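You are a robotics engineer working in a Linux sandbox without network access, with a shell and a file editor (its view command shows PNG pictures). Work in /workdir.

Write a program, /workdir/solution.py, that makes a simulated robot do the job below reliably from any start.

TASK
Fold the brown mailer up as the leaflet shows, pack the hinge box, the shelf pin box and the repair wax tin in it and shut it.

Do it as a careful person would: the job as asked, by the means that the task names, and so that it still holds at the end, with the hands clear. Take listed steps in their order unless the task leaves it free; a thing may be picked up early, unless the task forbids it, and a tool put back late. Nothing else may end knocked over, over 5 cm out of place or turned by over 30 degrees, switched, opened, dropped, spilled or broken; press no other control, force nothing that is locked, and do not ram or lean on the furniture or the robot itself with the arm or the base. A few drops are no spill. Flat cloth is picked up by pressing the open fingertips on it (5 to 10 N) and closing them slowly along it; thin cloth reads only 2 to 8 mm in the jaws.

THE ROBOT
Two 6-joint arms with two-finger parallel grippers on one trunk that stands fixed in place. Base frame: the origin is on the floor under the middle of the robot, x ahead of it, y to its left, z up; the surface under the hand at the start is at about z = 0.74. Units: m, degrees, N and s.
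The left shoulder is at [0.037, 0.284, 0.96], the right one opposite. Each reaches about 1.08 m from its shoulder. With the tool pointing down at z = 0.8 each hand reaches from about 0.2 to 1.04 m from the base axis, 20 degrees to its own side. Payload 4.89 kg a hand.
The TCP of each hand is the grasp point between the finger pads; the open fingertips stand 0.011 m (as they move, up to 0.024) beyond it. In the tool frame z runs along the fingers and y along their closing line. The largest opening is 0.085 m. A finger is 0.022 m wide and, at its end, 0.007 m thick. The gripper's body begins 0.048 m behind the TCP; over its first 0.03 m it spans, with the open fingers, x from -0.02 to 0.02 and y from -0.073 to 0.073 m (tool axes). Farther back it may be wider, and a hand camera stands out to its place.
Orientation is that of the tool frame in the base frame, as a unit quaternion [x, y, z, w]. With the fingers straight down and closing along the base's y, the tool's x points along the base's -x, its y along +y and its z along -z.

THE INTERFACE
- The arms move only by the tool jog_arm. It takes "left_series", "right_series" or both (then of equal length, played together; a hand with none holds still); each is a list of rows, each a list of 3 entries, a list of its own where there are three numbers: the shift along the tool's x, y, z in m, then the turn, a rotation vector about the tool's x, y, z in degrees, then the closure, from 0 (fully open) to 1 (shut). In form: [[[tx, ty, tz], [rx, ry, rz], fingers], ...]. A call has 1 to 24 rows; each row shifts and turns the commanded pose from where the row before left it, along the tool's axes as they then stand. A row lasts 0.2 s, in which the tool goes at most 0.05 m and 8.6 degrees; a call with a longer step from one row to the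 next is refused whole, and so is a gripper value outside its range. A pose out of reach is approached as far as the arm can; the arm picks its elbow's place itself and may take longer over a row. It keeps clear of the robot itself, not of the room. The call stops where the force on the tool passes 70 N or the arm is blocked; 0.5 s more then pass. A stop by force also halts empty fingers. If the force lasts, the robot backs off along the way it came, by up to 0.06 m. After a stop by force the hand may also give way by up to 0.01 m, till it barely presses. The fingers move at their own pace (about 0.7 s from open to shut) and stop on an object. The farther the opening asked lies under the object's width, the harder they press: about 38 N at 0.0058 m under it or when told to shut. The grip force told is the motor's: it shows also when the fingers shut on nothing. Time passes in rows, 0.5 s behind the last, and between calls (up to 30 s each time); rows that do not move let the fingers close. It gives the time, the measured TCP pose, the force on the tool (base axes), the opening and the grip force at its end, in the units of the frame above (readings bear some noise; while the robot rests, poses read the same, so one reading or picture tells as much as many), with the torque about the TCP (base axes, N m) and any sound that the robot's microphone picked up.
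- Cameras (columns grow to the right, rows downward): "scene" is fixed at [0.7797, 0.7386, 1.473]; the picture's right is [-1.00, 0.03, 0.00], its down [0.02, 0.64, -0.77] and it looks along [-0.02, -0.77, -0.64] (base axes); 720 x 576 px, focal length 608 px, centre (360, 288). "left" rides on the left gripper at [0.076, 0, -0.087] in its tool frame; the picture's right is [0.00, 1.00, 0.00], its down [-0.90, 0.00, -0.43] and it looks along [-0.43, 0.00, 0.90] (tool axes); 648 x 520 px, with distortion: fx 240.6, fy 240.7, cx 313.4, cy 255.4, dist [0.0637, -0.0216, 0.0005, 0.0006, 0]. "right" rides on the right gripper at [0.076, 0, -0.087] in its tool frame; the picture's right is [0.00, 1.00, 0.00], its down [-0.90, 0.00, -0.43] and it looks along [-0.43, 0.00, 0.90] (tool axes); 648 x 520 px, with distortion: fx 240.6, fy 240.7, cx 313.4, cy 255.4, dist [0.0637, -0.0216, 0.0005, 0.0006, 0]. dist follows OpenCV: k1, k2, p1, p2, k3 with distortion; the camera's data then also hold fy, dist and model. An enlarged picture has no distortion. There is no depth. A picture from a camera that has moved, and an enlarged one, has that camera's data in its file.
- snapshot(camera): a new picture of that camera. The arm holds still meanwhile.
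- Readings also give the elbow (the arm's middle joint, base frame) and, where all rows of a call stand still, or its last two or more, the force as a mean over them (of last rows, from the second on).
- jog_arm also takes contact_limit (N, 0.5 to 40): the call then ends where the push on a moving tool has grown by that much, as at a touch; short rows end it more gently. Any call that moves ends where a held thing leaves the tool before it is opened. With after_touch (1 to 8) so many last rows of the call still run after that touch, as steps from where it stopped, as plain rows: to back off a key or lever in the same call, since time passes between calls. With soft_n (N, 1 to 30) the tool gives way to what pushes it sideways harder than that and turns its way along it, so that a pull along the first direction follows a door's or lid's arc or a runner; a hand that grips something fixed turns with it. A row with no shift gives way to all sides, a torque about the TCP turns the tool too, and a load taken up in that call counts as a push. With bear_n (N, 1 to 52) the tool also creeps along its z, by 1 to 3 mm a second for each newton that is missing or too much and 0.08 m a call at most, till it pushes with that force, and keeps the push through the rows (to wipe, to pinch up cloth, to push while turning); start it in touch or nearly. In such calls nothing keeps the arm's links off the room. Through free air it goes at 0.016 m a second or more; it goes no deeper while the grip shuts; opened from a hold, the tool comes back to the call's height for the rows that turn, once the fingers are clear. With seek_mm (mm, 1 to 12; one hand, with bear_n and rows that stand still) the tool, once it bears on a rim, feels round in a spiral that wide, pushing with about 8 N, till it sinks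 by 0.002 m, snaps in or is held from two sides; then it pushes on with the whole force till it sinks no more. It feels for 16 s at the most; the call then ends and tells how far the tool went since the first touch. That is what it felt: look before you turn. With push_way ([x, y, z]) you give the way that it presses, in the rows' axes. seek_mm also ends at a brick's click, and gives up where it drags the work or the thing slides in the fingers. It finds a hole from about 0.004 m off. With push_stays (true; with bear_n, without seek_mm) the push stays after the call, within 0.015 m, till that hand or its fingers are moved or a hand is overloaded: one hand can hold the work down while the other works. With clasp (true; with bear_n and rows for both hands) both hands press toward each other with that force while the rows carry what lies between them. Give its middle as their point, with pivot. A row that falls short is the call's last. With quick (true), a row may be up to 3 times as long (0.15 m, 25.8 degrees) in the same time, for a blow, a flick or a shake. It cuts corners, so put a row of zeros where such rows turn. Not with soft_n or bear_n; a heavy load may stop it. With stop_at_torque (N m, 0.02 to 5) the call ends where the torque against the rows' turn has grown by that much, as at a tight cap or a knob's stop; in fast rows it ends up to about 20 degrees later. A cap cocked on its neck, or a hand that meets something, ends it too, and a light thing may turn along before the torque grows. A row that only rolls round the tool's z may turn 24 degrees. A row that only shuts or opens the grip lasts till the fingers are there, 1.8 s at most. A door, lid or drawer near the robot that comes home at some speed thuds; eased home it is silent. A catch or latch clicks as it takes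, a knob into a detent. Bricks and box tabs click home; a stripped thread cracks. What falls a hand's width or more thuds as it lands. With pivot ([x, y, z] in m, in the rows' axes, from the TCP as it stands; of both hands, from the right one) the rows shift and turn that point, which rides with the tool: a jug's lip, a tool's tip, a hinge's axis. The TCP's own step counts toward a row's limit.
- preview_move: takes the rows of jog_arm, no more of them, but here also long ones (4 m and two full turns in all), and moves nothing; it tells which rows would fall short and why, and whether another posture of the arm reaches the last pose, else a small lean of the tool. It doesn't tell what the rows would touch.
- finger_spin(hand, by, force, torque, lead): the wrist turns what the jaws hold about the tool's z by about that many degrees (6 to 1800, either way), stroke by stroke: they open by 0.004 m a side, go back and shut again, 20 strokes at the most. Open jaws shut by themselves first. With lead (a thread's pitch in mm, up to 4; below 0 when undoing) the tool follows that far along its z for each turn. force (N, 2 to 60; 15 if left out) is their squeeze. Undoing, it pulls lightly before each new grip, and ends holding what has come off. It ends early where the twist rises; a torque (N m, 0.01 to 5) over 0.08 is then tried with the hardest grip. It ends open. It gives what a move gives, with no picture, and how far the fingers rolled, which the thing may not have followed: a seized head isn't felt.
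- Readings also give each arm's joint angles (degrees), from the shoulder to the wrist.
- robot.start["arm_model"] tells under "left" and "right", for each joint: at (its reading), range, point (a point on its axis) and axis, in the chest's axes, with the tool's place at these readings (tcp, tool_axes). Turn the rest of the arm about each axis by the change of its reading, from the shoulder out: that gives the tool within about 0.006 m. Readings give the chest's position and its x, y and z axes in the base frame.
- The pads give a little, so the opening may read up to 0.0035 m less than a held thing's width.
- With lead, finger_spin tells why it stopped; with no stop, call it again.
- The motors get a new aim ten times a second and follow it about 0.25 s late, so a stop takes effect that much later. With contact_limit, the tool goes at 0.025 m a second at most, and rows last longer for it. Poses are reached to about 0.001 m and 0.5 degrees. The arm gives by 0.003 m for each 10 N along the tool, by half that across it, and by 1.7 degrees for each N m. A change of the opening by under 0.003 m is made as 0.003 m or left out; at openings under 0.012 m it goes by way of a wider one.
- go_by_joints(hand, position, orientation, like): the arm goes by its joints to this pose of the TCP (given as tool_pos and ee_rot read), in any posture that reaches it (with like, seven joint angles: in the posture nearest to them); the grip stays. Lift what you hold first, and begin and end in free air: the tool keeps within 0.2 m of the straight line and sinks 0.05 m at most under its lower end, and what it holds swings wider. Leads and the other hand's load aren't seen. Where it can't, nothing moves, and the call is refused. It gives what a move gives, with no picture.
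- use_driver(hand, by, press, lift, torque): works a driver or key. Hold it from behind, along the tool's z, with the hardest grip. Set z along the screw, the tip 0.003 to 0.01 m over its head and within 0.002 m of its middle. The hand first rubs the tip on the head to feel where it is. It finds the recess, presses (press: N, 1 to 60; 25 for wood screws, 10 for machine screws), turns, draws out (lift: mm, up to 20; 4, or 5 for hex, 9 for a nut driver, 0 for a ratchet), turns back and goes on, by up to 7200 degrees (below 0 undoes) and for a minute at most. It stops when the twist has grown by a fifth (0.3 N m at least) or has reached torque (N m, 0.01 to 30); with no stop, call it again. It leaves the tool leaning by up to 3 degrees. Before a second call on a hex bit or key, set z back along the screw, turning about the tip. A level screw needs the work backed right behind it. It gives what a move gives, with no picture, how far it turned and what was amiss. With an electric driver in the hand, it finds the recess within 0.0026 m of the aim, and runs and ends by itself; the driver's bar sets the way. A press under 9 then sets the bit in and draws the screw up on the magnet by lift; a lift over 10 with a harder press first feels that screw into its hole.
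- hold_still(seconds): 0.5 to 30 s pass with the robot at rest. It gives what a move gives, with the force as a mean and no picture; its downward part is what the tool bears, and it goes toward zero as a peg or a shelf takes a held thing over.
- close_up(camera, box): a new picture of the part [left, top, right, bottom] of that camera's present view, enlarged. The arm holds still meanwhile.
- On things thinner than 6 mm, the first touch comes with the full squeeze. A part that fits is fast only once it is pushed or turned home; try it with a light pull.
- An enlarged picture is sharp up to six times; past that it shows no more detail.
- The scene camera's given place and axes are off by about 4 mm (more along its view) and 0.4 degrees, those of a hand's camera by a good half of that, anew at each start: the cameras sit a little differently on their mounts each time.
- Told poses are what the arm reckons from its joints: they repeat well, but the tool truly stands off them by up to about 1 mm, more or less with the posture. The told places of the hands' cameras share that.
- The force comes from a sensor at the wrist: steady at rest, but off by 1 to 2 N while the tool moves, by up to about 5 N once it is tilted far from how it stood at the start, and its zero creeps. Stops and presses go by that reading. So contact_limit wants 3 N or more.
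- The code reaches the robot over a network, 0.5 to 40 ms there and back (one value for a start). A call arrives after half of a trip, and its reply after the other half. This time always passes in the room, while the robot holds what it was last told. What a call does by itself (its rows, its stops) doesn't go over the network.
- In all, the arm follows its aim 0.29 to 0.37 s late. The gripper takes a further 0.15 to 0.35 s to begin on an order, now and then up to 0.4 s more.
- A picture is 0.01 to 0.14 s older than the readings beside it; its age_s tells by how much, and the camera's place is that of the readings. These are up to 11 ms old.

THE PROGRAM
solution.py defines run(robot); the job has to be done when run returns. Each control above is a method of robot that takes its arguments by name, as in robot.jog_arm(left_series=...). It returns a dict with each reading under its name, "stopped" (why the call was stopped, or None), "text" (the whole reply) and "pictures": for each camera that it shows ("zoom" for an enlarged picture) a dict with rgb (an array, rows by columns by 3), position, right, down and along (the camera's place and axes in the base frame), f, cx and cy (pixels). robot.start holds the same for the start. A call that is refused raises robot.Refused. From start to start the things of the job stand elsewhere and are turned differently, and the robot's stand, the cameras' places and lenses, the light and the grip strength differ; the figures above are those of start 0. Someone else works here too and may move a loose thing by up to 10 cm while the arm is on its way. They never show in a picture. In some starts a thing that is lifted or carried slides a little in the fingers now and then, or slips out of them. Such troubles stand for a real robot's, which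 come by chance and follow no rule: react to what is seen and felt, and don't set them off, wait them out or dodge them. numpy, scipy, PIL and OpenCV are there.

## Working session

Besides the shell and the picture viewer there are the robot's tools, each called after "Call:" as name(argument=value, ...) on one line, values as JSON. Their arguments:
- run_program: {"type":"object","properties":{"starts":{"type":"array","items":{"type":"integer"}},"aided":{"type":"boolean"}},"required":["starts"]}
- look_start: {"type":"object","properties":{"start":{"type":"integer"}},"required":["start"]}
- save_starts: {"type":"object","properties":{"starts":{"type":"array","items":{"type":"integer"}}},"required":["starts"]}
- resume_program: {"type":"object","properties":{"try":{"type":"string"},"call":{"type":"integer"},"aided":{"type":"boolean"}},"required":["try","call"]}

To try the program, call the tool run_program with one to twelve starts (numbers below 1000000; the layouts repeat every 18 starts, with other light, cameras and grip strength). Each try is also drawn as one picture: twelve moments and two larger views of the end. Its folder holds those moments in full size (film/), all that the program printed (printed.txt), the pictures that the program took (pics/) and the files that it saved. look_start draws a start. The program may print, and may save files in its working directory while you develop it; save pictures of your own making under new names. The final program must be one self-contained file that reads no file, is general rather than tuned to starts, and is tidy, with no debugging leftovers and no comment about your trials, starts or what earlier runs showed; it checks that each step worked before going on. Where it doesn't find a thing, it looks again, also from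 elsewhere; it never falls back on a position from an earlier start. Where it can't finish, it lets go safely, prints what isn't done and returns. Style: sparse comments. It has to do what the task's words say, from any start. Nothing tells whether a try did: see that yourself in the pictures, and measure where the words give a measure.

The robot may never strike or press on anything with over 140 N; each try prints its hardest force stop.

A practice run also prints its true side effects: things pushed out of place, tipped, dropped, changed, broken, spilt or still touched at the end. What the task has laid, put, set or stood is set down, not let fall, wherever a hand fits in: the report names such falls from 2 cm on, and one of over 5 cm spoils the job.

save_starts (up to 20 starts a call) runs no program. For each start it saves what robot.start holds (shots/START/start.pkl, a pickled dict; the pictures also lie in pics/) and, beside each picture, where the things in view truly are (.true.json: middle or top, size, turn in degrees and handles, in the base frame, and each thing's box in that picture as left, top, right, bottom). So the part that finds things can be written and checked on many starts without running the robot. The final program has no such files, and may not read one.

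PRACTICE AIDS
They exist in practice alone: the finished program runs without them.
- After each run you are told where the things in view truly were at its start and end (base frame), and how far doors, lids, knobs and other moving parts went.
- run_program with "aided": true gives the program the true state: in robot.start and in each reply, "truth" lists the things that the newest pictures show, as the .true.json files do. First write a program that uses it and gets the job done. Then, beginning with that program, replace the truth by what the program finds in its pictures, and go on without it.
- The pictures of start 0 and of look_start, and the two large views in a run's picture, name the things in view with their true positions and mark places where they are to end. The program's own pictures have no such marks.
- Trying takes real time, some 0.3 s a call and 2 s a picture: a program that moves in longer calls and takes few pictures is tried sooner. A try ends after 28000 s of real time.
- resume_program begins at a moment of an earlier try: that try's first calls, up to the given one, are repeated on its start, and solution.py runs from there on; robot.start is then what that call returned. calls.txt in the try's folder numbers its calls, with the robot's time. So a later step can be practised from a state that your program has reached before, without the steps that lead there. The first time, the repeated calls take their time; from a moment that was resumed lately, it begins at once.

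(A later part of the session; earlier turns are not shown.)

```bash
cd /workdir/dev; cat a_core.py b_model.py
```

```text
"""Folds a roll-end mailer from its flat blank, packs three things in it and shuts it.

Lengths are in mm with z from the table top, angles in degrees. In the mailer's
axes u runs toward the lid, v to the left and w up. Moves are written for the left
hand and mirrored for the right one.
"""
import itertools
import re

import cv2
import numpy as np
from scipy.optimize import least_squares
from scipy.spatial.distance import cdist
from scipy.spatial.transform import Rotation

LEFT, RIGHT = 1, -1
NAME = {LEFT: "left", RIGHT: "right"}
TABLE = 740.0
X, Y, Z = np.eye(3)


class Trouble(Exception):
    pass


def unit(v):
    v = np.asarray(v, float)
    return v / np.linalg.norm(v)


def rot(axis, deg):
    return Rotation.from_rotvec(unit(axis) * np.radians(deg)).as_matrix()


def sin(deg):
    return np.sin(np.radians(deg))


def cos(deg):
    return np.cos(np.radians(deg))


def tool(azimuth, tilt, camera):
    """Tool axes: the wrist leans by tilt toward azimuth, the camera stands toward camera."""
    z = -np.array([sin(tilt) * cos(azimuth), sin(tilt) * sin(azimuth), cos(tilt)])
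    x = unit(camera - z * (z @ camera))
    return np.column_stack([x, np.cross(z, x), z])


def reach_of_tips(gap):
    """How far the fingertips stand beyond the TCP at this opening."""
    return 11 + (np.sqrt(57.15 ** 2 - (gap / 2 - 4.9) ** 2) - 43.0) * 13 / 13.9


def stretch(side, point):
    """How far this point of the table is from under the shoulder."""
    return np.hypot(point[0] - 37, point[1] - side * 284)


class Pose:
    """Middle of the fingertips, tool axes and opening."""

    def __init__(self, tip, R, gap=0.0):
        self.tip, self.R, self.gap = np.asarray(tip, float), R, float(gap)

    @property
    def tcp(self):
        return self.tip - reach_of_tips(self.gap) * self.R[:, 2]

    def shifted(self, by):
        return Pose(self.tip + by, self.R, self.gap)

    def withdrawn(self, by):
        return self.shifted(-by * self.R[:, 2])

    def opened(self, gap):
        return Pose(self.tip, self.R, gap)

    def turn_to(self, other):
        return Rotation.from_matrix(self.R.T @ other.R).as_rotvec()

    def toward(self, other, part):
        R = self.R @ Rotation.from_rotvec(self.turn_to(other) * part).as_matrix()
        return Pose(self.tip + (other.tip - self.tip) * part, R, self.gap + (other.gap - self.gap) * part)


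class Frame:
    """Axes of a thing on the table."""

    def __init__(self, x, y, yaw):
        self.x, self.y, self.yaw = x, y, yaw
        self.origin, self.R = np.array([x, y, 0.0]), rot(Z, yaw)

    def point(self, p):
        return self.origin + np.asarray(p, float) @ self.R.T

    def local(self, p):
        return (p - self.origin) @ self.R

    def pose(self, side, tip, R, gap=0.0):
        flip = np.diag([1, side, 1])
        return Pose(self.point(flip @ tip), self.R @ flip @ R @ flip, gap)

    def against(self, side, point, normal, R):
        """The shut fingertips touching a face at this point."""
        depth = 11 * abs(normal @ R[:, 0]) + 6.5 * abs(normal @ R[:, 1])
        return self.pose(side, point + depth * normal, R)

    def hinged(self, u, w, angle):
        """These axes, swung toward the front about a crease along v."""
        swing, pivot, new = rot(Y, -angle), np.array([u, 0, w]), Frame(self.x, self.y, self.yaw)
        new.origin, new.R = self.point(pivot - swing @ pivot), self.R @ swing
        return new


class Arms:
    def __init__(self, robot):
        self.robot, self.last, self.at, self.clicks = robot, robot.start, {}, 0
        for side in NAME:
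            self.at[side] = self.measured(side, min(self.width(side), 85))

    def call(self, control, **arguments):
        try:
            reply = getattr(self.robot, control)(**arguments)
        except self.robot.Refused as refusal:
            raise Trouble(f"the robot refused: {refusal}") from refusal
        self.clicks += sum(line.count("click") for line in reply["text"].splitlines() if "heard" in line)
        return reply

    def width(self, side):
        return 1000 * self.last[NAME[side] + "_width"]

    def force(self, side):
        return np.array(self.last[NAME[side] + "_contact_force"])

    def measured(self, side, gap=None):
        gap = self.at[side].gap if gap is None else gap
        R = Rotation.from_quat(self.last[NAME[side] + "_ee_rot"]).as_matrix()
        tcp = 1000 * np.array(self.last[NAME[side] + "_tool_pos"]) - TABLE * Z
        return Pose(tcp + reach_of_tips(gap) * R[:, 2], R, gap)

    def resync(self, sides):
        for side in sides:
            self.at[side] = self.measured(side)

    def rows(self, plan, step, turn):
        """Cuts {side: poses} into steps that the robot accepts."""
        now = {side: self.at[side] for side in plan}
        path = []
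        for i in range(max(map(len, plan.values()))):
            goal = {side: way[min(i, len(way) - 1)] for side, way in plan.items()}
            n = 1
            for side in plan:
                a, b = now[side], goal[side]
                length, angle = np.linalg.norm(b.tip - a.tip), np.linalg.norm(a.turn_to(b))
                n = max(n, length / step, np.degrees(angle) / turn,
                        (length + 24 * angle + abs(b.gap - a.gap) / 3) / 49)
            n = int(np.ceil(n - 1e-6))
            path += [{side: now[side].toward(goal[side], (k + 1) / n) for side in plan} for k in range(n)]
            now = goal
        return path

    def move(self, plan, step=45, turn=8, carrying=False, **options):
        """Runs {side: pose or poses}. True if it ended early, at a touch or as the load was lost."""
        path = self.rows({side: way if isinstance(way, list) else [way] for side, way in plan.items()}, step, turn)
        while path:
            batch, path = path[:24], path[24:]
            series = {}
            for side in plan:
                rows = series[NAME[side] + "_series"] = []
                for a, knot in zip([self.at] + batch, batch):
                    a, b = a[side], knot[side]
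                    rows.append([(a.R.T @ (b.tcp - a.tcp) / 1000).tolist(), np.degrees(a.turn_to(b)).tolist(),
                                 float(np.clip(1 - b.gap / 85, 0, 1))])
            self.last = self.call("jog_arm", **series, **options)
            text, stopped = self.last["text"], self.last["stopped"]
            if not stopped and "out of reach" not in text:
                self.at.update(batch[-1])
                continue
            found = re.search(r"row (\d+)", stopped or text)
            row = int(np.clip(int(found.group(1)), 1, len(batch))) if found else len(batch)
            self.at.update(batch[row - 1])
            self.resync(plan)
            if not stopped:
                raise Trouble("a pose was out of reach")
            if "as was asked" in stopped or (carrying and "left the tool" in stopped):
                return True
            if "left the tool" not in stopped:
                raise Trouble(stopped)
            rest = batch[min(row, len(batch) - 1):] + path
            path = self.rows({side: [knot[side] for knot in rest] for side in plan}, 45, 8)
        return False

    def bear(self, side, newtons):
        """Presses straight down and keeps pressing while the other hand works."""
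        at = self.at[side]
        self.move({side: [at] * 6}, bear_n=newtons, push_stays=True, push_way=(at.R.T @ -Z).tolist())
        self.at[side] = self.measured(side).shifted(-self.force(side)[2] / 2.2 * Z)

    def wait(self, seconds):
        self.last = self.call("hold_still", seconds=seconds)


HINGES, TIN, PINS = "hinge box", "repair wax tin", "shelf pin box"
ITEMS = {HINGES: (85, 42, 19), TIN: (49, 49, 17), PINS: (60, 38, 17)}
SLOTS = {HINGES: ((4, 49), 24), TIN: ((22, -48), -22), PINS: ((-11, -4), 0)}


def blank_panels():
    """name: (parent, outline on the flat blank). Each outline's last edge is its crease."""
    def across(half):
        return [(u, -v) for u, v in half] + half[::-1]
    ear = [(56, 90), (56, 135), (59, 138.5), (103.5, 138.5), (117, 116), (119, 90)]
    sides = {
        "outer": ("base", [(-55.5, 93), (-55.5, 160), (55.5, 160), (55.5, 93)]),
        "top": ("{} outer", [(-52, 160), (-52, 167), (52, 167), (52, 160)]),
        "inner": ("{} top", [(-52, 167), (-48.5, 231), (48.5, 231), (52, 167)]),
        "front ear": ("front", [(-u, v) for u, v in ear]),
        "back ear": ("back", ear),
        "wing": ("lid", [(123, 82), (130, 104), (145, 122), (166, 139), (198, 139), (219, 82)])}
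    panels = {
        "base": (None, across([(-54, 93), (54, 93)])),
        "front": ("base", across([(-54, 90), (-121, 90)])),
        "back": ("base", across([(54, 90), (121, 90)])),
        "lid": ("back", across([(121, 82), (226, 82)])),
        "tuck": ("lid", across([(226, 77), (268, 77), (281, 71), (285.5, 58)]))}
    for side, (name, (parent, outline)) in itertools.product(NAME, sides.items()):
        panels[f"{NAME[side]} {name}"] = parent.format(NAME[side]), [(u, side * v) for u, v in outline]
    return panels


class Panel:
    def __init__(self, name, parent, outline):
        self.name, self.parent = name, parent
        self.corners = np.array([(u, v, 1.5) for u, v in outline])
        self.sides = np.roll(self.corners, -1, 0) - self.corners
        self.outward = np.array([unit(np.cross(side, Z)) for side in self.sides])
        self.outward *= np.sign(self.outward[0] @ (self.corners[0] - self.corners.mean(0)))
        self.hinge, self.axis = self.corners[0], np.cross(Z, self.outward[-1])

    def sample(self, panels):
        """Points along the rim, each with its outward direction and the crease it lies on, if any."""
        creases = [p for p in panels if p.parent and self.name in (p.name, p.parent)]
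        rim, self.crease = [], []
        for corner, side, outward in zip(self.corners, self.sides, self.outward):
            count = int(np.linalg.norm(side) / 9)
            for k in range(count):
                point = corner + side * (k + 0.5) / count
                rim.append((point, outward))
                self.crease.append(next((p.name for p in creases if abs((point - p.hinge) @ p.outward[-1]) < 0.1), ""))
        self.points, self.normals = np.transpose(rim, (1, 0, 2))

    def covers(self, points):
        return np.all(points @ self.outward.T < np.sum(self.corners * self.outward, 1) + 1, axis=-1)


PANELS = {name: Panel(name, *rest) for name, rest in blank_panels().items()}
for _panel in PANELS.values():
    _panel.sample(PANELS.values())


def folded(angles):
    """Where each panel stands in the mailer's axes, as rotation and shift from the flat blank."""
    placed = {"base": (np.eye(3), np.zeros(3))}
    if angles["lid"] > 60:  # the tuck flap then slides on the front wall
        angles = {**angles, "tuck": 90 + 0.75 * (90 - angles["lid"])}
    for name, panel in PANELS.items():
        if panel.parent:
            (R, t), Q = placed[panel.parent], rot(panel.axis, angles[name])
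            placed[name] = R @ Q, R @ (panel.hinge - Q @ panel.hinge) + t
    return placed


def visible_rim(angles, camera):
    """The rim points that a camera at this place sees, as {panel: (points, outward)} on the flat blank."""
    placed, rim = folded(angles), {}
    for name, panel in PANELS.items():
        R, t = placed[name]
        sight = (camera - t) @ R - panel.points
        cut = np.array([not crease for crease in panel.crease])
        bent = np.array([bool(crease) and angles[crease] > 45 for crease in panel.crease]) & (sight[:, 2] < 0)
        face = np.sign(sight[:, 2]) * np.where(np.sum(sight * panel.normals, 1) > 0, -1.5, 1.5)
        points = panel.points + np.where(cut[:, None], face[:, None] * Z, panel.normals - Z)
        rim[name] = points[cut | bent], panel.normals[cut | bent]
    points, outward, _ = place_rim(rim, placed)
    seen = np.ones(len(points), bool)
    for name, (R, t) in placed.items():
        ends, eye = (points - t) @ R, (camera - t) @ R
        behind = (ends[:, 2] - 1.5) * np.sign(eye[2] - 1.5) < -2
        part = (1.5 - eye[2]) / np.where(behind, ends[:, 2] - eye[2], 1)
        seen &= ~(behind & PANELS[name].covers(eye + part[:, None] * (ends - eye)))
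        beyond = ends + 3 * outward @ R
        seen &= ~((np.abs(beyond[:, 2] - 1.5) < 2.5) & PANELS[name].covers(beyond))
    parts = np.split(seen, np.cumsum([len(points) for points, _ in rim.values()])[:-1])
    return {name: (points[keep], normals[keep]) for (name, (points, normals)), keep in zip(rim.items(), parts)}


def place_rim(rim, placed):
    """Points, outward directions and tangents in the mailer's axes."""
    parts = [(points @ placed[name][0].T + placed[name][1], normals @ placed[name][0].T,
              normals[:, [1, 0, 2]] * (-1, 1, 0) @ placed[name][0].T) for name, (points, normals) in rim.items()]
    return [np.concatenate(part) for part in zip(*parts)]
```

```bash
cd /workdir/dev; cat c_view.py e_dev.py
```

```text
class View:
    """A picture from a hand's camera. Its mount, shared by that camera's views, corrects the told place."""

    def __init__(self, picture, mount):
        self.picture, self.mount = picture, mount
        self.position = 1000 * np.asarray(picture["position"]) - TABLE * Z
        self.focal = np.array([picture["f"], picture["fy"]])
        self.centre = np.array([picture["cx"], picture["cy"]]) - 0.5
        self.rgb = cv2.GaussianBlur(picture["rgb"].astype(np.float32), (0, 0), 0.7)
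        pixels, free = self.project(np.mgrid[640:1000:10, -450:550:10, 0:1].reshape(3, -1).T)
        colours = self.at(self.rgb, pixels[free])
        self.rgb /= np.median(colours[colours[:, 2] > 0.9 * np.percentile(colours[:, 2], 85)], axis=0)
        red, _, blue = np.moveaxis(self.rgb, -1, 0)
        self.brown = np.clip(((red - blue) / (red + blue + 0.02) - 0.04) / 0.14, 0, 1)

    @property
    def axes(self):
        told = np.array([self.picture[k] for k in ("right", "down", "along")])
        return Rotation.from_rotvec(np.radians(self.mount[3:])).as_matrix() @ told

    def project(self, points):
        """Pixels, and which of them lie in the picture and clear of the hand's own fingers."""
        p = (points - self.position) @ self.axes.T + self.mount[:3]
        depth = np.maximum(p[..., 2], 1)
        x, y = p[..., 0] / depth, p[..., 1] / depth
        k1, k2, p1, p2, _ = self.picture["dist"]
        r2 = np.minimum(x * x + y * y, 3)
        k = 1 + r2 * (k1 + r2 * k2)
        pixels = np.stack([x * k + 2 * p1 * x * y + p2 * (r2 + 2 * x * x),
                           y * k + 2 * p2 * x * y + p1 * (r2 + 2 * y * y)], -1) * self.focal + self.centre
        free = ((r2 < 2.5) & (y < np.maximum(0.09, 0.62 * np.abs(x)))
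                & np.all((pixels > 4) & (pixels < np.array(self.rgb.shape[1::-1]) - 5), -1))
        return pixels, free

    def at_height(self, pixels, height):
        flat = cv2.undistortPoints(((pixels - self.centre) / self.focal)[:, None], np.eye(3), np.array(self.picture["dist"]))
        rays, eye = np.c_[flat[:, 0], np.ones(len(flat))] @ self.axes, self.position - self.mount[:3] @ self.axes
        return eye + rays * (height - eye[2]) / np.minimum(rays[:, 2:], -0.01)

    @staticmethod
    def at(image, pixels):
        flat = pixels.reshape(-1, 2).astype(np.float32)
        padded = np.pad(flat, ((0, 1000 - len(flat) % 1000), (0, 0))).reshape(-1, 1000, 2)
        values = cv2.remap(image, padded, None, cv2.INTER_LINEAR)
        return values.reshape(-1, *image.shape[2:])[:len(flat)].reshape(pixels.shape[:-1] + image.shape[2:])

    def rim_pixels(self, box, points, tangents):
        pixels, free = self.project(box.point(points))
        along = self.project(box.point(points + tangents))[0] - pixels
        along /= np.linalg.norm(along, axis=1, keepdims=True) + 1e-9
        return pixels, along[:, ::-1] * (1, -1), free

    def edges(self, pixels, normals, offsets):
        """How sharply the colour changes across each rim point, at these offsets from it."""
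        spots = pixels[:, None] + offsets[:, None] * normals[:, None]
        step, side = 0.8 * normals[:, None], 1.5 * normals[:, None, ::-1] * (1, -1)
        return contrast(*(sum(self.at(self.rgb, spots + s * step + k * side) for k in (-1, 0, 1)) / 3 for s in (-1, 1)))

    def outlines(self, name):
        """Convex outlines of the patches that have this thing's colour, the largest first."""
        red, green, blue = np.moveaxis(np.log(self.rgb + 0.02), -1, 0)
        hue = {HINGES: np.minimum(blue - red, 2 * (blue - green)) / 0.65,
               TIN: np.minimum(red - green, 2 * (red + blue) - 4 * green) / 0.72,
               PINS: np.minimum(green - blue, 1.8 - 2 * (red - green)) / 0.85}[name]
        core = cv2.morphologyEx((hue > 1).astype(np.uint8), cv2.MORPH_OPEN, np.ones((3, 3)))
        fringe = cv2.dilate(core, np.ones((9, 9))) & (hue > 0.42) & (self.rgb[..., 2] > 0.25)
        mask = cv2.morphologyEx(core | fringe, cv2.MORPH_CLOSE, np.ones((17, 17)))
        hulls = [cv2.convexHull(c) for c in cv2.findContours(mask, cv2.RETR_EXTERNAL, cv2.CHAIN_APPROX_SIMPLE)[0]]
        return [h[:, 0].astype(float) for h in sorted(hulls, key=cv2.contourArea, reverse=True)[:6]]

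    def find(self, name, floor=0):
        """Each place where the thing may lie. Its footprint is what the outline covers at both its foot and its top."""
        length, width, height = ITEMS[name]
        postures = [(length, width, height), (length, height, width), (width, height, length)][:2 if name == TIN else 3]
        for outline, size in itertools.product(self.outlines(name), postures):
            foot, top = (self.at_height(outline, floor + z) for z in (0, size[2]))
            area, shared = cv2.intersectConvexConvex(*(cv2.convexHull(p[:, :2].astype(np.float32)) for p in (foot, top)))
            if area > 200:
                (x, y), (a, b), yaw = cv2.minAreaRect(shared)
                misfit = np.hypot(max(a, b) - size[0], min(a, b) - size[1]) + 3 * (size != postures[0])
                yield Item(x, y, yaw + 90 * (b > a), size, misfit, np.linalg.norm(self.position - (x, y, 0)))


def contrast(a, b):
    return np.linalg.norm(a - b, axis=-1) / (0.4 + (a + b).mean(-1) / 2)


class Item(Frame):
    def __init__(self, x, y, yaw, size, misfit=0, distance=0):
        super().__init__(x, y, (yaw + 90) % 180 - 90)
        self.size, self.misfit, self.distance = np.array(size), misfit, distance
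        self.round = size[0] == size[1]

    def gap(self, points):
        """How far the nearest of these points lies outside the footprint."""
        return np.max(np.abs(self.local(points)[:, :2]) - self.size[:2] / 2, axis=1).min()

    def extent(self, frame):
        """Half of its span along u and v."""
        return self.size[:2] / 2 if self.round else np.abs(frame.R.T @ self.R)[:2, :2] @ self.size[:2] / 2


class Mailer:
    """The mailer's place and crease angles, fitted to the edges in the pictures."""

    def __init__(self):
        self.box = Frame(760, 30, 0)
        self.angles = {name: 0.0 for name in PANELS if name != "base"}
        self.loose = set()

    def rim(self, view):
        return visible_rim(self.angles, self.box.local(view.position))

    def search(self, views, reach, turn, step):
        """Tries places around the present one: coarsely for brown inside the outline, finely for edges along it."""
        shifts = np.mgrid[-reach:reach + 1:step, -reach:reach + 1:step, 0:1].reshape(3, -1).T[:, None]
        rims = [[part[::2] for part in place_rim(self.rim(view), folded(self.angles))] for view in views]
        best = -np.inf, None
        for yaw in np.arange(-turn, turn + 0.1, step / 3):
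            box, score = Frame(self.box.x, self.box.y, self.box.yaw + yaw), 0
            for view, (points, outward, _) in zip(views, rims):
                (inside, a), (outside, b) = (view.project(box.point(points + s * step * outward) + shifts) for s in (-0.7, 0.7))
                if step > 4:
                    gain = view.at(view.brown, inside) - view.at(view.brown, outside)
                else:
                    gain = np.minimum(contrast(view.at(view.rgb, inside), view.at(view.rgb, outside)), 0.25)
                score = score + np.sum(gain * (a & b), axis=1)
            if score.max() > best[0]:
                best = score.max(), Frame(*(box.origin + shifts[score.argmax(), 0])[:2], box.yaw)
        self.box = best[1]

    def support(self, views):
        """For each rim point in sight, how clearly the picture has an edge there, and a weight that counts no edge twice."""
        found, weights, placed = [], [], folded(self.angles)
        for view in views:
            points, _, tangents = place_rim(self.rim(view), placed)
            pixels, normals, free = view.rim_pixels(self.box, points, tangents)
            strength = view.edges(pixels[free], normals[free], np.array([-1, 0, 1])).max(1, initial=0)
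            found.append(np.clip((strength - 0.03) / 0.09, 0, 1))
            weights.append(1 / np.exp(-cdist(pixels[free], pixels[free], "sqeuclidean") / 18).sum(1))
        return np.concatenate(found), np.concatenate(weights)

    def fits(self, views, least=60):
        support = self.support(views)[0]
        return len(support) >= least and support.sum() >= 0.7 * len(support)

    def scan(self, views, name, angles):
        expected, scores = self.angles[name], {}
        for angle in angles:
            self.angles[name] = angle
            support, weights = self.support(views)
            scores[angle] = (support - 0.5) @ weights - min(abs(angle - expected), 30) / 15
        self.angles[name] = max(scores, key=scores.get)

    def refine(self, views, names=(), mounts=(), windows=(4, 2.5, 1.5)):
        """Least squares on the nearest edges, for the place, these angles and these camera mounts."""
        def apply(values):
            self.box = Frame(*values[:3])
            self.angles.update(zip(names, values[3:]))
            for mount, part in zip(mounts, values[3 + len(names):].reshape(-1, 6)):
                mount[:] = part

        def misfit(values):
            apply(values)
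            placed = folded(self.angles)
            errors = np.concatenate([
                np.sum((view.project(self.box.point(place_rim(rim, placed)[0][keep]))[0] - goal) * normals, 1)
                for view, rim, keep, goal, normals in matches])
            return np.r_[errors / (1 + errors ** 2) ** 0.4, (values - prior) / spread]
        values = np.r_[self.box.x, self.box.y, self.box.yaw, [self.angles[n] for n in names], np.ravel(mounts)]
        prior = np.r_[values[:3 + len(names)], np.zeros(6 * len(mounts))]
        spread = np.r_[20, 20, 10, [4] * len(names), [1.5, 1.5, 1.5, 0.15, 0.15, 0.15] * len(mounts)]
        for window in windows:
            matches, offsets = [], np.linspace(-window, window, 21)
            for view in views:
                rim = self.rim(view)
                points, _, tangents = place_rim(rim, folded(self.angles))
                pixels, normals, free = view.rim_pixels(self.box, points, tangents)
                strength = view.edges(pixels, normals, offsets)
                peak = strength.argmax(1)
                keep = free & (strength.max(1) > 0.07) & (peak > 0) & (peak < 20)
                matches.append((view, rim, keep, (pixels + offsets[peak, None] * normals)[keep], normals[keep]))
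            values = least_squares(misfit, values, x_scale=spread, max_nfev=4).x
            apply(values)

    def track(self, views, moved):
        """Follows the mailer from its last state, searching ever wider. moved holds the angles to expect."""
        box, angles = self.box, {**self.angles, **moved}
        self.loose |= set(moved)
        names = [name for name in PANELS if name in self.loose]
        for levels in ([], [(42, 14, 6)], [(192, 180, 24), (24, 10, 6)]):
            self.box, self.angles = box, dict(angles)
            for level in levels + [(12, 4, 3)]:
                self.search(views, *level)
            self.refine(views, windows=(3, 2))
            for name in names:
                self.scan(views, name, self.angles[name] + np.arange(-12, 13, 3))
            self.refine(views, names)
            for name in (name for name in names if name in moved):
                self.scan(views, name, np.r_[self.angles[name], -51:112:3])
            self.refine(views, names)
            if self.fits(views):
                return True
        self.box, self.angles = box, angles
        return False


class Eyes(Mailer):
    VIEWPOINTS = (((-40, 230, 190), tool(90, 30, -X - Y)), ((-20, 190, 250), tool(90, 20, -Y)),
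                  ((-130, 170, 250), tool(180, 20, -X)), ((-40, 170, 230), tool(90, 15, Y)))

    def __init__(self, arms):
        super().__init__()
        self.arms, self.mounts = arms, {side: np.zeros(6) for side in NAME}
        self.items, self.packed, self.edge, self.filling = {}, {}, None, False

    def view(self, side):
        return View(self.arms.call("snapshot", camera=NAME[side])["pictures"][NAME[side]], self.mounts[side])

    def overlook(self, viewpoint=0):
        spot = Frame(np.clip(self.box.x, 600, 740), np.clip(self.box.y, -100, 160), 0)
        self.arms.move({s: [spot.pose(s, *self.VIEWPOINTS[viewpoint])] * 3 for s in NAME})
        self.arms.resync(NAME)

    def views_from(self, viewpoint):
        self.overlook(viewpoint)
        return [self.view(side) for side in NAME]

    def survey(self):
        """Finds the blank and the table's edge, and sets the cameras right by the blank's outline."""
        for first in (1, 2, 0):
            views = self.views_from(first)
            self.search(views, 192, 180, 24)
            self.search(views, 24, 10, 6)
            self.search(views, 12, 4, 3)
            self.refine(views)
            for viewpoint in (v for v in (1, 2, 3, 0) if v != first):
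                views += self.views_from(viewpoint)
            self.refine(views, mounts=list(self.mounts.values()), windows=(5, 3, 2))
            if self.fits(views) and all(self.fits([view], 0) for view in views):
                self.edge = self.find_edge(views)
                self.find_items(views)
                return
            for mount in self.mounts.values():
                mount[:] = 0
        raise Trouble("could not find the blank")

    @staticmethod
    def find_edge(views):
        """The table's front edge: the nearest line across where the top's colour ends."""
        xs = np.arange(480, 720, 0.5)
        grid = np.stack(np.broadcast_arrays(xs[:, None], np.arange(-400, 501, 10), 0), -1)
        steps = []
        for view in views:
            (before, a), (behind, b) = (view.project(grid + s * X) for s in (-1.5, 1.5))
            before, behind = view.at(view.rgb, before), view.at(view.rgb, behind)
            steps.append(((behind - before)[..., 2] * (behind[..., 2] > 0.5))[:, np.all(a & b, axis=0)])
        return xs[np.percentile(np.hstack(steps), 60, axis=1).argmax()]

    def find_items(self, views):
        """Updates and names the things that these views show whole."""
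        seen = {}
        for name in ITEMS:
            found = [item for view in views for item in view.find(name)
                     if item.misfit < 9 and self.edge < item.x < self.edge + 450 and abs(item.y) < 700]
            if found:
                seen[name] = min(found, key=lambda item: item.misfit + item.distance / 60)
        self.items.update(seen)
        return set(seen)

    def look(self, moved, as_hoped=lambda: True):
        """Adds views from elsewhere while the mailer isn't found, and once if it isn't as hoped."""
        views = []
        for viewpoint in (0, 2, 1):
            views += self.views_from(viewpoint)
            if self.track(views, moved) and (viewpoint or as_hoped()):
                self.find_items(views)
                return self.filling and self.look_inside()
        raise Trouble("lost sight of the mailer")

    def look_inside(self):
        """Notes what lies in the box, from straight above it."""
        side = LEFT if self.box.y > 0 else RIGHT
        self.overlook()
        self.arms.move({side: [self.box.pose(side, (-15, 90, 160), tool(90, 12, -Y), 30)] * 3})
        view, self.packed = self.view(side), {}
        for name in ITEMS:
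            found = [item for item in view.find(name, 3) if np.all(np.abs(self.box.local(item.origin)[:2]) < (50, 82))]
            if found:
                self.packed[name] = min(found, key=lambda item: item.misfit)
        self.overlook()

    def in_hand(self, side, name, grip):
        """How far the thing, taken this high over its foot, lies off the fingertips. None if it hangs askew."""
        view, at = self.view(side), self.arms.measured(side)
        for item in sorted(view.find(name, at.tip[2] - grip), key=lambda item: item.misfit)[:1]:
            offset = (item.origin - at.tip) @ unit(at.R[:, 0] * (1, 1, 0))
            if item.misfit < 13 and abs(offset) < 13:
                return offset


import pickle,collections,time
np.set_printoptions(precision=1,suppress=True,linewidth=200,legacy='1.25')
RESUME=None
_print=print
def log(*a):
    open('log.txt','a').write(' '.join(map(str,a))+'\n')
    if LOUD: _print(*a)
def print(*a):
    open('log.txt','a').write('>>> '+' '.join(map(str,a))+'\n'); _print(*a)
LOUD=False
def pname(n): return n[13:].replace(' wall top',' top').replace(' wall','').replace('lid wing','wing').replace(' flap','')
def short(n): return {'front':'F','back':'B','lid':'lid','tuck':'T'}.get(n) or n[0].upper()+''.join(w[0] for w in n.split()[1:])
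class Counted:
    def __init__(s,r): s.r=r; s.n=0; s.start=r.start; s.Refused=r.Refused; s.T={}; s.TI={}; s.true=None; s.pics=[]; s.t=0; s.read(r.start)
    def read(s,r):
        s.t=r.get('t',s.t)
        for t in r.get('truth',[]):
            n=t['name']
            if n=='brown mailer': s.true=Frame(t['centre'][0]*1000,t['centre'][1]*1000,(t['yaw']+270)%360-180); s.tilt=t['tilt']
            elif n in ITEMS: s.TI[n]=(t['centre'][0]*1000,t['centre'][1]*1000,t['centre'][2]*1000-740,t['yaw'],t['tilt'])
            elif 'now' in t: s.T[pname(n)]=t['now']
    def __getattr__(s,k):
        def call(**kw):
            r=getattr(s.r,k)(**kw); s.n+=1
            if k=='snapshot': s.pics.append((kw['camera'],r['pictures'][kw['camera']]))
            else: s.T={}
            if r.get('stopped') and 'as was asked' not in r['stopped'] and 'left the tool' not in r['stopped']: log('   !call %d: %s'%(s.n,r['stopped'][:110]))
            for l in r['text'].splitlines():
                if 'heard' in l: log('   call %d %s'%(s.n,l[:60]))
            s.read(r); return r
        return call
Real=Eyes
class Eyes(Real):
    def __init__(s,arms):
        super().__init__(arms); s.k=0; s.prev={}; s.shown={}
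        if RESUME:
            d=RESUME; s.arms.clicks=d.get('clicks',0); s.box=Frame(*d['box']); s.angles=d['angles']; s.loose=set(d['loose']); s.edge=d['edge']; s.mounts={k:np.array(v) for k,v in d['mounts'].items()}; s.arms.robot.n=d['call']
            s.items={n:Item(*v) for n,v in d['items'].items()}; s.packed={n:Item(*v) for n,v in d['packed'].items()}
    def state(s):
        it=lambda D:{n:(float(i.x),float(i.y),float(i.yaw),i.size.tolist(),float(i.misfit),float(i.distance)) for n,i in D.items()}
        return dict(box=(float(s.box.x),float(s.box.y),float(s.box.yaw)),angles={k:float(v) for k,v in s.angles.items()},loose=sorted(s.loose),edge=s.edge and float(s.edge),mounts={k:v.tolist() for k,v in s.mounts.items()},items=it(s.items),packed=it(s.packed),call=s.arms.robot.n,clicks=s.arms.clicks)
    def dump(s,before,moved):
        R=s.arms.robot; b=R.true
        pickle.dump(dict(pics=R.pics,before=before,moved=moved,state=s.state(),box=b and (b.x,b.y,b.yaw),angles=dict(R.T),items=dict(R.TI)),open('look%02d.pkl'%s.k,'wb')); n=len(R.pics); R.pics=[]
        o='[%d] c%d t%.0f%s M(%.0f,%.0f,%.1f)'%(s.k,R.n,R.t,' %dv'%n if n>2 else '',s.box.x,s.box.y,s.box.yaw); s.k+=1
        if b: e=np.r_[s.box.x-b.x,s.box.y-b.y,s.box.yaw-b.yaw]; o+=' err%s'%e if np.abs(e*(1,1,2)).max()>2.2 else ''
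        for n in PANELS:
            if n in s.loose:
                a,t=s.angles[n],R.T.get(n)
                if abs(a-s.shown.get(n,0))>2.5 or (t is not None and abs(t-a)>5): o+=' %s=%.0f'%(short(n),a)+('/%.0f'%t if t is not None and abs(t-a)>2 else ''); s.shown[n]=a
        return o
    def survey(s):
        if RESUME: return
        before=s.state()
        try: super().survey()
        finally: log(s.dump(before,{}),'edge',s.edge,' '.join('%s(%.0f,%.0f)'%(n[:3],i.x,i.y) for n,i in s.items.items()))
    def look(s,moved,*a):
        before=s.state()
        try: super().look(moved,*a)
        finally: log(s.dump(before,moved),s.what[:22])
    def in_hand(s,side,name,grip):
        o=super().in_hand(side,name,grip); R=s.arms.robot; at=s.arms.measured(side); t=R.TI.get(name); s.h=getattr(s,'h',0)+1
        true=t and (np.array(t[:3])-at.tip)
        pickle.dump(dict(pic=R.pics[-1],mount=s.mounts[side],tip=at.tip,R=at.R,name=name,grip=grip,true=t),open('hand%02d.pkl'%s.h,'wb'))
        log('   in hand %d %s:'%(s.h,name[:3]),o and round(o,1),'' if t is None else 'true %.1f dz%.1f t%.0f'%(true@unit(at.R[:,0]*(1,1,0)),true[2],t[4])); return o
    def look_inside(s):
        super().look_inside(); log('   inside:',' '.join('%s(%.0f,%.0f,%.0f|%.0f)'%(n[:3],*s.box.local(i.origin)[:2],i.yaw-s.box.yaw,i.misfit) for n,i in s.packed.items()))
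    def note(s,tag):
        A=s.arms; R=A.robot; o='   '+tag+':'
        if R.true:
            d=s.box.local(R.true.origin); e=np.r_[d[:2],R.true.yaw-s.box.yaw]
            if np.abs(e).max()>2.5: o+=' d%s'%e.round().astype(int)
            for n,a in sorted(R.T.items()):
                if abs(a-s.prev.get(n,0))>=4 and not('ear' in n and a<0): o+=' %s=%.0f'%(short(n),a); s.prev[n]=a
            for n,t in R.TI.items():
                p=s.prev.get(n); s.prev[n]=t
                if p is not None and np.hypot(t[0]-p[0],t[1]-p[1])>2: o+=' %s%s y%.0f t%.0f'%(n[:3],np.r_[R.true.local(np.array(t[:3]))].round().astype(int),t[3]-R.true.yaw,t[4])
        for side in NAME:
            if 3<np.linalg.norm(A.force(side)) and not 20<A.force(side)[2]<33: o+=' %sF%s'%(NAME[side][0],np.round(A.force(side)).astype(int))
            if 1<A.width(side)<84 and A.last[NAME[side]+'_grip_force']>1: o+=' %sw%.1f/%.0fN'%(NAME[side][0],A.width(side),A.last[NAME[side]+'_grip_force'])
        if tag not in QUIET: log(o)
QUIET=('lid over','front held','ear','creased')
RealJob=Job
class Job(RealJob):
    def __init__(s,robot): super().__init__(Counted(robot)); s.skip=RESUME and RESUME['from']; s.stack=[]
    def insist(s,what,*a,**k):
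        if s.skip and s.skip not in what: return
        s.skip=None
        if STOP and STOP in what: raise Trouble('stopped for the test')
        s.stack.append(what); s.eyes.what=what
        try: super().insist(what,*a,**k)
        finally: s.stack.pop(); s.eyes.what=s.stack[-1] if s.stack else ''
    def press_tabs(s):
        if not s.skip: super().press_tabs()
    def tidy(s):
        if not s.skip: super().tidy()
STOP=None
```

```bash
cd /workdir/dev; sed -n 1,290p d_job.py
```

```text
def both(panel, angle=90):
    return {f"{name} {panel}": angle for name in NAME.values()}


def wall_touch(box, side, end, angle, r, v, R, clear=0):
    """Fingertips on the outside of the back (end 1) or front (end -1) wall."""
    along, normal = np.array([end * cos(angle), 0, sin(angle)]), np.array([end * sin(angle), 0, -cos(angle)])
    return box.against(side, (end * 54, v, 1.5) + r * along + (1.5 + clear) * normal, normal, R)


def ear_touch(box, side, end, angle):
    along, normal = np.array([-end * sin(angle), cos(angle), 0]), np.array([end * cos(angle), sin(angle), 0])
    R = tool(90 + end * np.interp(angle, [40, 140], [0, 15]), 52, -X)
    return box.against(side, (end * 54, 90, 19) + 33 * along + 1.5 * normal, normal, R)


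def side_touch(box, side, angle, u, r, R):
    along, normal = np.array([0, cos(angle), sin(angle)]), np.array([0, sin(angle), -cos(angle)])
    return box.against(side, (u, 93, 1.5) + r * along + 1.5 * normal, normal, R)


def roll_pose(box, side, angle, shut=False):
    """One finger rolls the inner wall over while the other comes down outside the outer wall."""
    hinge, r = ((93, 68.5), 52) if angle <= 90 else ((86, 68.5), 45)
    tilt = np.interp(angle, [0, 25, 45, 70, 90, 110, 135, 180], [55, 55, 48, 35, 27, 20, 13, 0])
    depth = 1.5 + max(0, 7 * cos(tilt + angle)) * (angle < 90)
    inner = hinge + r * np.array([-sin(angle), cos(angle)]) + depth * np.array([cos(angle), sin(angle)])
    outer = np.interp(angle, [90, 115, 160], [106, 97, 96])
    gap = 0 if shut else 75 if angle < 90 else (outer - inner[0]) / cos(tilt)
    return box.pose(side, (-8, *(inner + gap / 2 * np.array([cos(tilt), -sin(tilt)]))), tool(90, tilt, -X), gap)


def straddle(box, side, inner, outer, w, tilt=0):
    return box.pose(side, (-8, (inner + outer) / 2, w), tool(90, tilt, -X), outer - inner)


def lid_frame(box, angle):
    return box.hinged(54, 68.5, angle)


def tuck_frame(box, lid, tuck):
    return lid_frame(box, lid).hinged(54, 173.5, tuck)


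class Job:
    def __init__(self, robot):
        self.arms = Arms(robot)
        self.eyes = Eyes(self.arms)

    @property
    def box(self):
        return self.eyes.box

    @property
    def near(self):
        return LEFT if self.box.y > 0 else RIGHT

    def angle(self, *names):
        return min(self.eyes.angles[name] for name in names)

    def retreat(self):
        """Lets go and lifts both hands clear, last the one that holds the mailer down."""
        arms = self.arms
        for side in sorted(NAME, key=lambda side: arms.force(side)[2]):
            at, width = arms.measured(side), arms.width(side)
            at = at.opened(min(85, width + 14) if width > 1.5 else 0)
            away = at.withdrawn(50).shifted(15 * Z)
            try:
                arms.move({side: [at, at, at, away, away.shifted(max(0, 200 - away.tip[2]) * Z)]}, step=25)
            except Trouble as trouble:
                print(f"Lifting the {NAME[side]} hand: {trouble}.")

    def insist(self, what, act, done, moved=None, overhang=None, tries=3):
        """Acts and looks until the step is seen to be done. moved holds the angles that it should leave."""
        for attempt in range(tries):
            if done():
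                return
            if overhang:
                self.bring_to_edge(overhang)
            try:
                act(attempt)
            except Trouble as trouble:
                print(f"Trying to {what}: {trouble}.")
                self.retreat()
            self.eyes.look(moved or {}, done if moved else lambda: True)
        if not done():
            raise Trouble(f"could not {what}")

    def bring_to_edge(self, overhang):
        """Squares the blank to the table's edge, its front overhanging so that a finger gets under."""
        def placed():
            return abs(self.box.x - self.eyes.edge - overhang) < 4 and abs(self.box.yaw) < 2.1 and -80 < self.box.y < 150
        self.insist("bring the blank to the table's edge", lambda _: self.drag(self.plan_drag(overhang)), placed, tries=6)

    def plan_drag(self, overhang):
        """The path that keeps the blank, and the spots where fingers come down, clearest of the loose things."""
        box, placed = self.box, folded(self.eyes.angles)
        outline = place_rim({name: (p.points[::2], p.normals[::2]) for name, p in PANELS.items()}, placed)[0]
        outline = outline[outline[:, 2] < 25]
        spots = [(u, s * v, 0) for s in NAME for u, v in ((260, 120), (112, 155))]

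        def crowding(frame, points):
            return sum(max(25 - item.gap(frame.point(points)), 0) ** 2 for item in self.eyes.items.values())
        options = []
        for y, late, turn in itertools.product({*range(-70, 141, 10), np.clip(box.y, -70, 140)}, (1, 0.5, 2), (1, 0.5, 2)):
            way = [Frame(box.x + (self.eyes.edge + overhang - box.x) * k, box.y + (y - box.y) * k ** late,
                         box.yaw * (1 - k ** turn)) for k in np.linspace(0, 1, 13)]
            cost = sum(crowding(frame, outline) for frame in way[1::2]) + crowding(way[-1], np.vstack([outline, spots]))
            options.append((cost + 2 * abs(y - box.y) + 3 * max(abs(y - 20) - 50, 0) + 20 * (late != 1) + 20 * (turn != 1), way))
        return min(options, key=lambda option: option[0])[1]

    def drag(self, way):
        """Two fingertips slide the blank along the way, as far as the spots that they press stay on the table."""
        arms = self.arms
        spots = [(25, 190), (15, 140)] + ([(-85, 110), (15, 60)] if self.angle("front") < 10 else [])

        def on_table(frame, spot):
            return frame.point(spot)[0] > self.eyes.edge + 12
        grip = {s: min(((u, s * v, 0) for u, v in spots),
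                       key=lambda spot: (not on_table(way[0], spot), max(stretch(s, way[0].point(spot)), 900))) for s in NAME}
        tilt = {s: np.interp(stretch(s, way[0].point(grip[s])), [880, 1000], [18, 42]) for s in NAME}
        way = way[:2] + list(itertools.takewhile(lambda frame: all(on_table(frame, grip[s]) for s in NAME), way[2:]))

        def press(frame, side, w):
            return Frame(*frame.point(grip[side])[:2], 0).against(side, w * Z, Z, tool(120, tilt[side], -X))
        arms.move({s: [press(way[0], s, w) for w in (120, 14, 6)] for s in NAME})
        arms.move({s: press(way[0], s, -2) for s in NAME}, step=3)
        plan = {s: [press(frame, s, -2) for frame in way] for s in NAME}
        for poses in plan.values():
            lag = poses[-1].tip - poses[-4:][0].tip
            poses.append(poses[-1].shifted(lag * min(1, 4 / max(np.linalg.norm(lag), 1e-6))))
        arms.move(plan, step=12)
        self.eyes.box = way[-1]
        arms.move({s: [arms.at[s].shifted(w * Z) for w in (8, 100)] for s in NAME})

    def crease(self, side, touch, angle):
        """Bends a wall far past upright, making up for the arm's give, so that it springs back to upright."""
        arms, goal = self.arms, touch(angle)
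        arms.move({side: [touch(a) for a in (142, 147, 152, angle) for _ in range(6)]}, step=3)
        arms.move({side: [goal.shifted(goal.tip - arms.measured(side).tip)] * 5}, step=2)
        arms.wait(8)
        self.eyes.note("creased")

    def back_wall(self, attempt):
        """Tips the blank over the edge to get under the lid, then creases the wall well past upright."""
        arms, box, pusher = self.arms, self.box, self.near
        holder, flat, steep, push = -pusher, tool(165, 66, -Z), tool(150, 45, -Z), tool(40, 30, -Y)
        scoop = tool(93, 50, Z) @ rot(Z, -20)

        def hold(u, w, R):
            return box.against(holder, (u, 20, w), Z, R)

        def wall(angle, r=55, v=20, R=push, clear=0):
            return wall_touch(box, pusher, 1, angle, r, v, R, clear)
        standing = self.angle("back")
        if standing < 45:
            arms.move({holder: [box.pose(holder, (-100, 30, 90), steep), hold(-100, 12, steep)],
                       pusher: [box.pose(pusher, p, scoop) for p in ((255, 125, 70), (255, 105, 14))]})
            arms.move({holder: hold(-100, -14 - 3 * attempt, steep)}, step=5)
            arms.move({pusher: box.pose(pusher, (250, 62, 14), scoop)}, step=20)
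            arms.move({holder: [hold(-100, 20, steep), hold(-12, 22, flat), hold(-12, 10, flat)]}, step=25)
            arms.bear(holder, 30)
            arms.move({pusher: [box.pose(pusher, (54 + 199 * cos(a), np.interp(a, [65, 100], [62, 45]), 199 * sin(a)), scoop)
                                for a in range(10, 121, 5)]})
            self.eyes.note("lid over")
            arms.move({pusher: [wall(125, 170, 30), wall(125)]}, step=15)
        else:
            arms.move({holder: [box.pose(holder, (-140, 40, 60), steep), hold(-12, 22, flat), hold(-12, 10, flat)],
                       pusher: [box.pose(pusher, (100, 200, 120), tool(90, 50, Z)),
                                wall(standing - 15, v=100, R=tool(60, 55, Z), clear=10),
                                wall(standing - 10, v=60, R=tool(60, 55, Z), clear=5)]})
            arms.bear(holder, 30)
            arms.move({pusher: [wall(100, v=60, R=tool(60, 55, Z)), wall(125)]}, step=15)
        self.crease(pusher, wall, 160 + 3 * attempt)
        arms.move({pusher: wall(125)}, step=5)
        arms.move({pusher: [wall(100, v=60, R=tool(60, 55, Z)), wall(75, v=100, R=tool(60, 55, Z)),
                            box.pose(pusher, (100, 200, 120), tool(90, 50, Z))]}, step=15)
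        arms.move({holder: [arms.measured(holder).shifted(15 * Z), box.pose(holder, (-60, 40, 45), flat),
                            box.pose(holder, (-140, 40, 60), steep), box.pose(holder, (-120, 120, 130), tool(130, 35, -X))]})

    def front_wall(self, attempt):
        arms, box, pusher = self.arms, self.box, -self.near
        holder, hold, push = -pusher, tool(92, 55, -X), tool(150, 45, -Z)

        def wall(angle, clear=0):
            return wall_touch(box, pusher, -1, angle, 55, -35, push, clear)
        begin = max(self.angle("front") - 10, 0)
        outside = wall(begin, 18).shifted(-34 * X)
        arms.move({holder: [box.pose(holder, (10, 210, 120), hold), box.pose(holder, (27, 110, 50), hold),
                            box.against(holder, (27, 74, 12), Z, hold), box.against(holder, (27, 70, 8), Z, hold)],
                   pusher: [box.pose(pusher, (-142, 30, 100), push), outside]})
        arms.bear(holder, 30)
        self.eyes.note("front held")
        arms.move({pusher: [wall(begin, 18)] + [wall(a) for a in np.linspace(begin, 135, 16)]}, step=12)
        self.crease(pusher, wall, 163 + 3 * attempt)
        arms.move({pusher: [wall(a) for a in range(140, 60, -10)] + [box.pose(pusher, (-110, 60, 120), tool(170, 30, -X))]},
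                  step=20)
        arms.move({holder: [arms.measured(holder).shifted(10 * Z), box.pose(holder, (20, 190, 110), hold)]})

    def hold_floor(self, side):
        box, R = self.box, tool(180, 8, -X)
        self.arms.move({side: [box.pose(side, (-25, 45, 130), R), box.pose(side, (-3, 30, 60), R),
                               box.against(side, (3, 30, 22), Z, R), box.against(side, (3, 30, 12), Z, R)]})
        self.arms.bear(side, 25)

    def hold_rim(self, side):
        box, R = self.box, tool(90, 18, Y)
        self.arms.move({side: [box.pose(side, (-10, 170, 140), tool(90, 25, Y - X)), box.pose(side, (-10, 99, 95), R),
                               box.pose(side, (-10, 97, 80), R)]}, step=30)
        self.arms.bear(side, 20)

    def unhold(self, side):
        self.arms.move({side: [self.arms.measured(side).shifted(w * Z) for w in (12, 100)]})

    def ears(self, side, attempt):
        arms, box, R = self.arms, self.box, tool(90, 52, -X)
        self.hold_floor(-side)
        for end, name in ((-1, "front"), (1, "back")):
            standing = self.angle(f"{NAME[side]} {name} ear")
            if standing > 72:
                continue
            arms.move({side: [box.pose(side, (end * 112, v, w), R) for v, w in ((185, 70), (150, 25), (118, 19))]
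                       + [ear_touch(box, side, end, -10)]})
            arms.move({side: [ear_touch(box, side, end, a) for a in np.linspace(0, 160 + 4 * attempt, 17)]})
            arms.wait(3)
            self.eyes.note("ear")
            arms.move({side: [ear_touch(box, side, end, a) for a in range(150, 69, -20)] + [box.pose(side, (0, 185, 70), R)]})
        self.unhold(-side)

    def right_walls(self, attempt):
        """Folding the ears leans the walls outward, so they are pushed upright again."""
        arms, box, side = self.arms, self.box, -self.near
        self.hold_floor(-side)
        for end, name, R, via in ((1, "back", tool(55, 55, Z), (110, 150, 45)), (-1, "front", tool(140, 50, -Z), (-100, 130, 50))):
            if self.angle(name) < 90:
                way = [box.pose(side, (20 + 40 * end, 200, 90), tool(90 - 20 * end, 48, -X)), box.pose(side, via, R),
                       wall_touch(box, side, end, min(80, self.angle(name)), 45, 68, R, 12)]
                arms.move({side: way})
                arms.move({side: [wall_touch(box, side, end, 93 + 4 * attempt, 45, 68, R)] * 2}, step=5)
                arms.move({side: way[::-1]})
        self.unhold(-side)

    def outer_walls(self, attempt):
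        """Lifts each side wall by its overhanging corner, so that it stays half up."""
        arms, box, R, high = self.arms, self.box, tool(146, 47, -Z), tool(110, 40, -X)
        for side in (s for s in NAME if self.angle(f"{NAME[s]} outer") <= 27):
            self.hold_floor(-side)
            arms.move({side: [box.pose(side, (-20, 200, 100), high)]
                       + [box.pose(side, p, R) for p in ((-78, 140, 70), (-78, 140, -30), (-46, 140, -32))]})
            arms.move({side: [side_touch(box, side, a, -46, 52, R) for a in np.linspace(0, 85, 14)]}, step=8)
            self.eyes.note("outer wall")
            arms.move({side: [side_touch(box, side, a, -46, 52, R) for a in (60, 40)]
                       + [box.pose(side, (-75, 150, 40), R), box.pose(side, (-60, 230, 110), high)]}, step=25)
            self.unhold(-side)
            self.eyes.overlook()

    def roll_sides(self, attempt):
        """Both hands raise the outer walls, roll the inner ones over the ears and pinch the tabs home."""
        arms, box, R = self.arms, self.box, tool(90, 55, -X)

        def raising(s):
            if self.angle(f"{NAME[s]} inner") < 25:
                return ([box.pose(s, (-8, 260, 130), R), box.pose(s, (-8, 250, 45), R)]
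                        + [side_touch(box, s, a, -8, 115, R) for a in (22, *range(28, 91, 6))]
                        + [roll_pose(box, s, a, shut=True) for a in (5, 15, 25)])
            way = [side_touch(box, s, a, -8, 45, R) for a in np.linspace(self.angle(f"{NAME[s]} outer") - 15, 90, 15)]
            way = [pose.opened(75).shifted(-37.5 * s * pose.R[:, 1]) for pose in way]
            return [way[0].withdrawn(110), way[0].withdrawn(50)] + way
        arms.move({s: raising(s) for s in NAME})
        arms.move({s: roll_pose(box, s, 25) for s in NAME}, step=4)
        arms.move({s: [roll_pose(box, s, a) for a in range(30, 151, 5)] for s in NAME})
        self.eyes.note("rolled")
        arms.move({s: [straddle(box, s, 58, 96, 22, 3), straddle(box, s, 62, 96, 12, -5)] for s in NAME}, step=5)
        arms.move({s: [straddle(box, s, inner, 95, 12, tilt) for inner, tilt in ((68, -5), (74, -2), (80, 1), (86, 3))
                       for _ in range(4)] for s in NAME}, step=5)
        arms.move({s: [straddle(box, s, 89.5, 89.5, 12, 2)] * 3 for s in NAME})
        self.eyes.note("pinched")
        arms.move({s: [straddle(box, s, 74, 105, 13)] * 3 + [straddle(box, s, 74, 105, 100)] for s in NAME})

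    def press_tabs(self):
        """Presses the side walls' tops level, and again until their four tabs have clicked home."""
        arms, box = self.arms, self.box
        for u, w in ((0, 62), (22, 59), (-12, 57)):
            above = {s: box.pose(s, (u, 87, 84), tool(90, 4, -X)) for s in NAME}
            arms.move({s: [above[s].shifted(25 * Z)] + [above[s]] * 2 for s in NAME})
            arms.move({s: [above[s].shifted((w - 84) * Z)] * 3 for s in NAME}, step=3)
            self.eyes.note("tabs")
            arms.move({s: above[s].shifted(25 * Z) for s in NAME})
```

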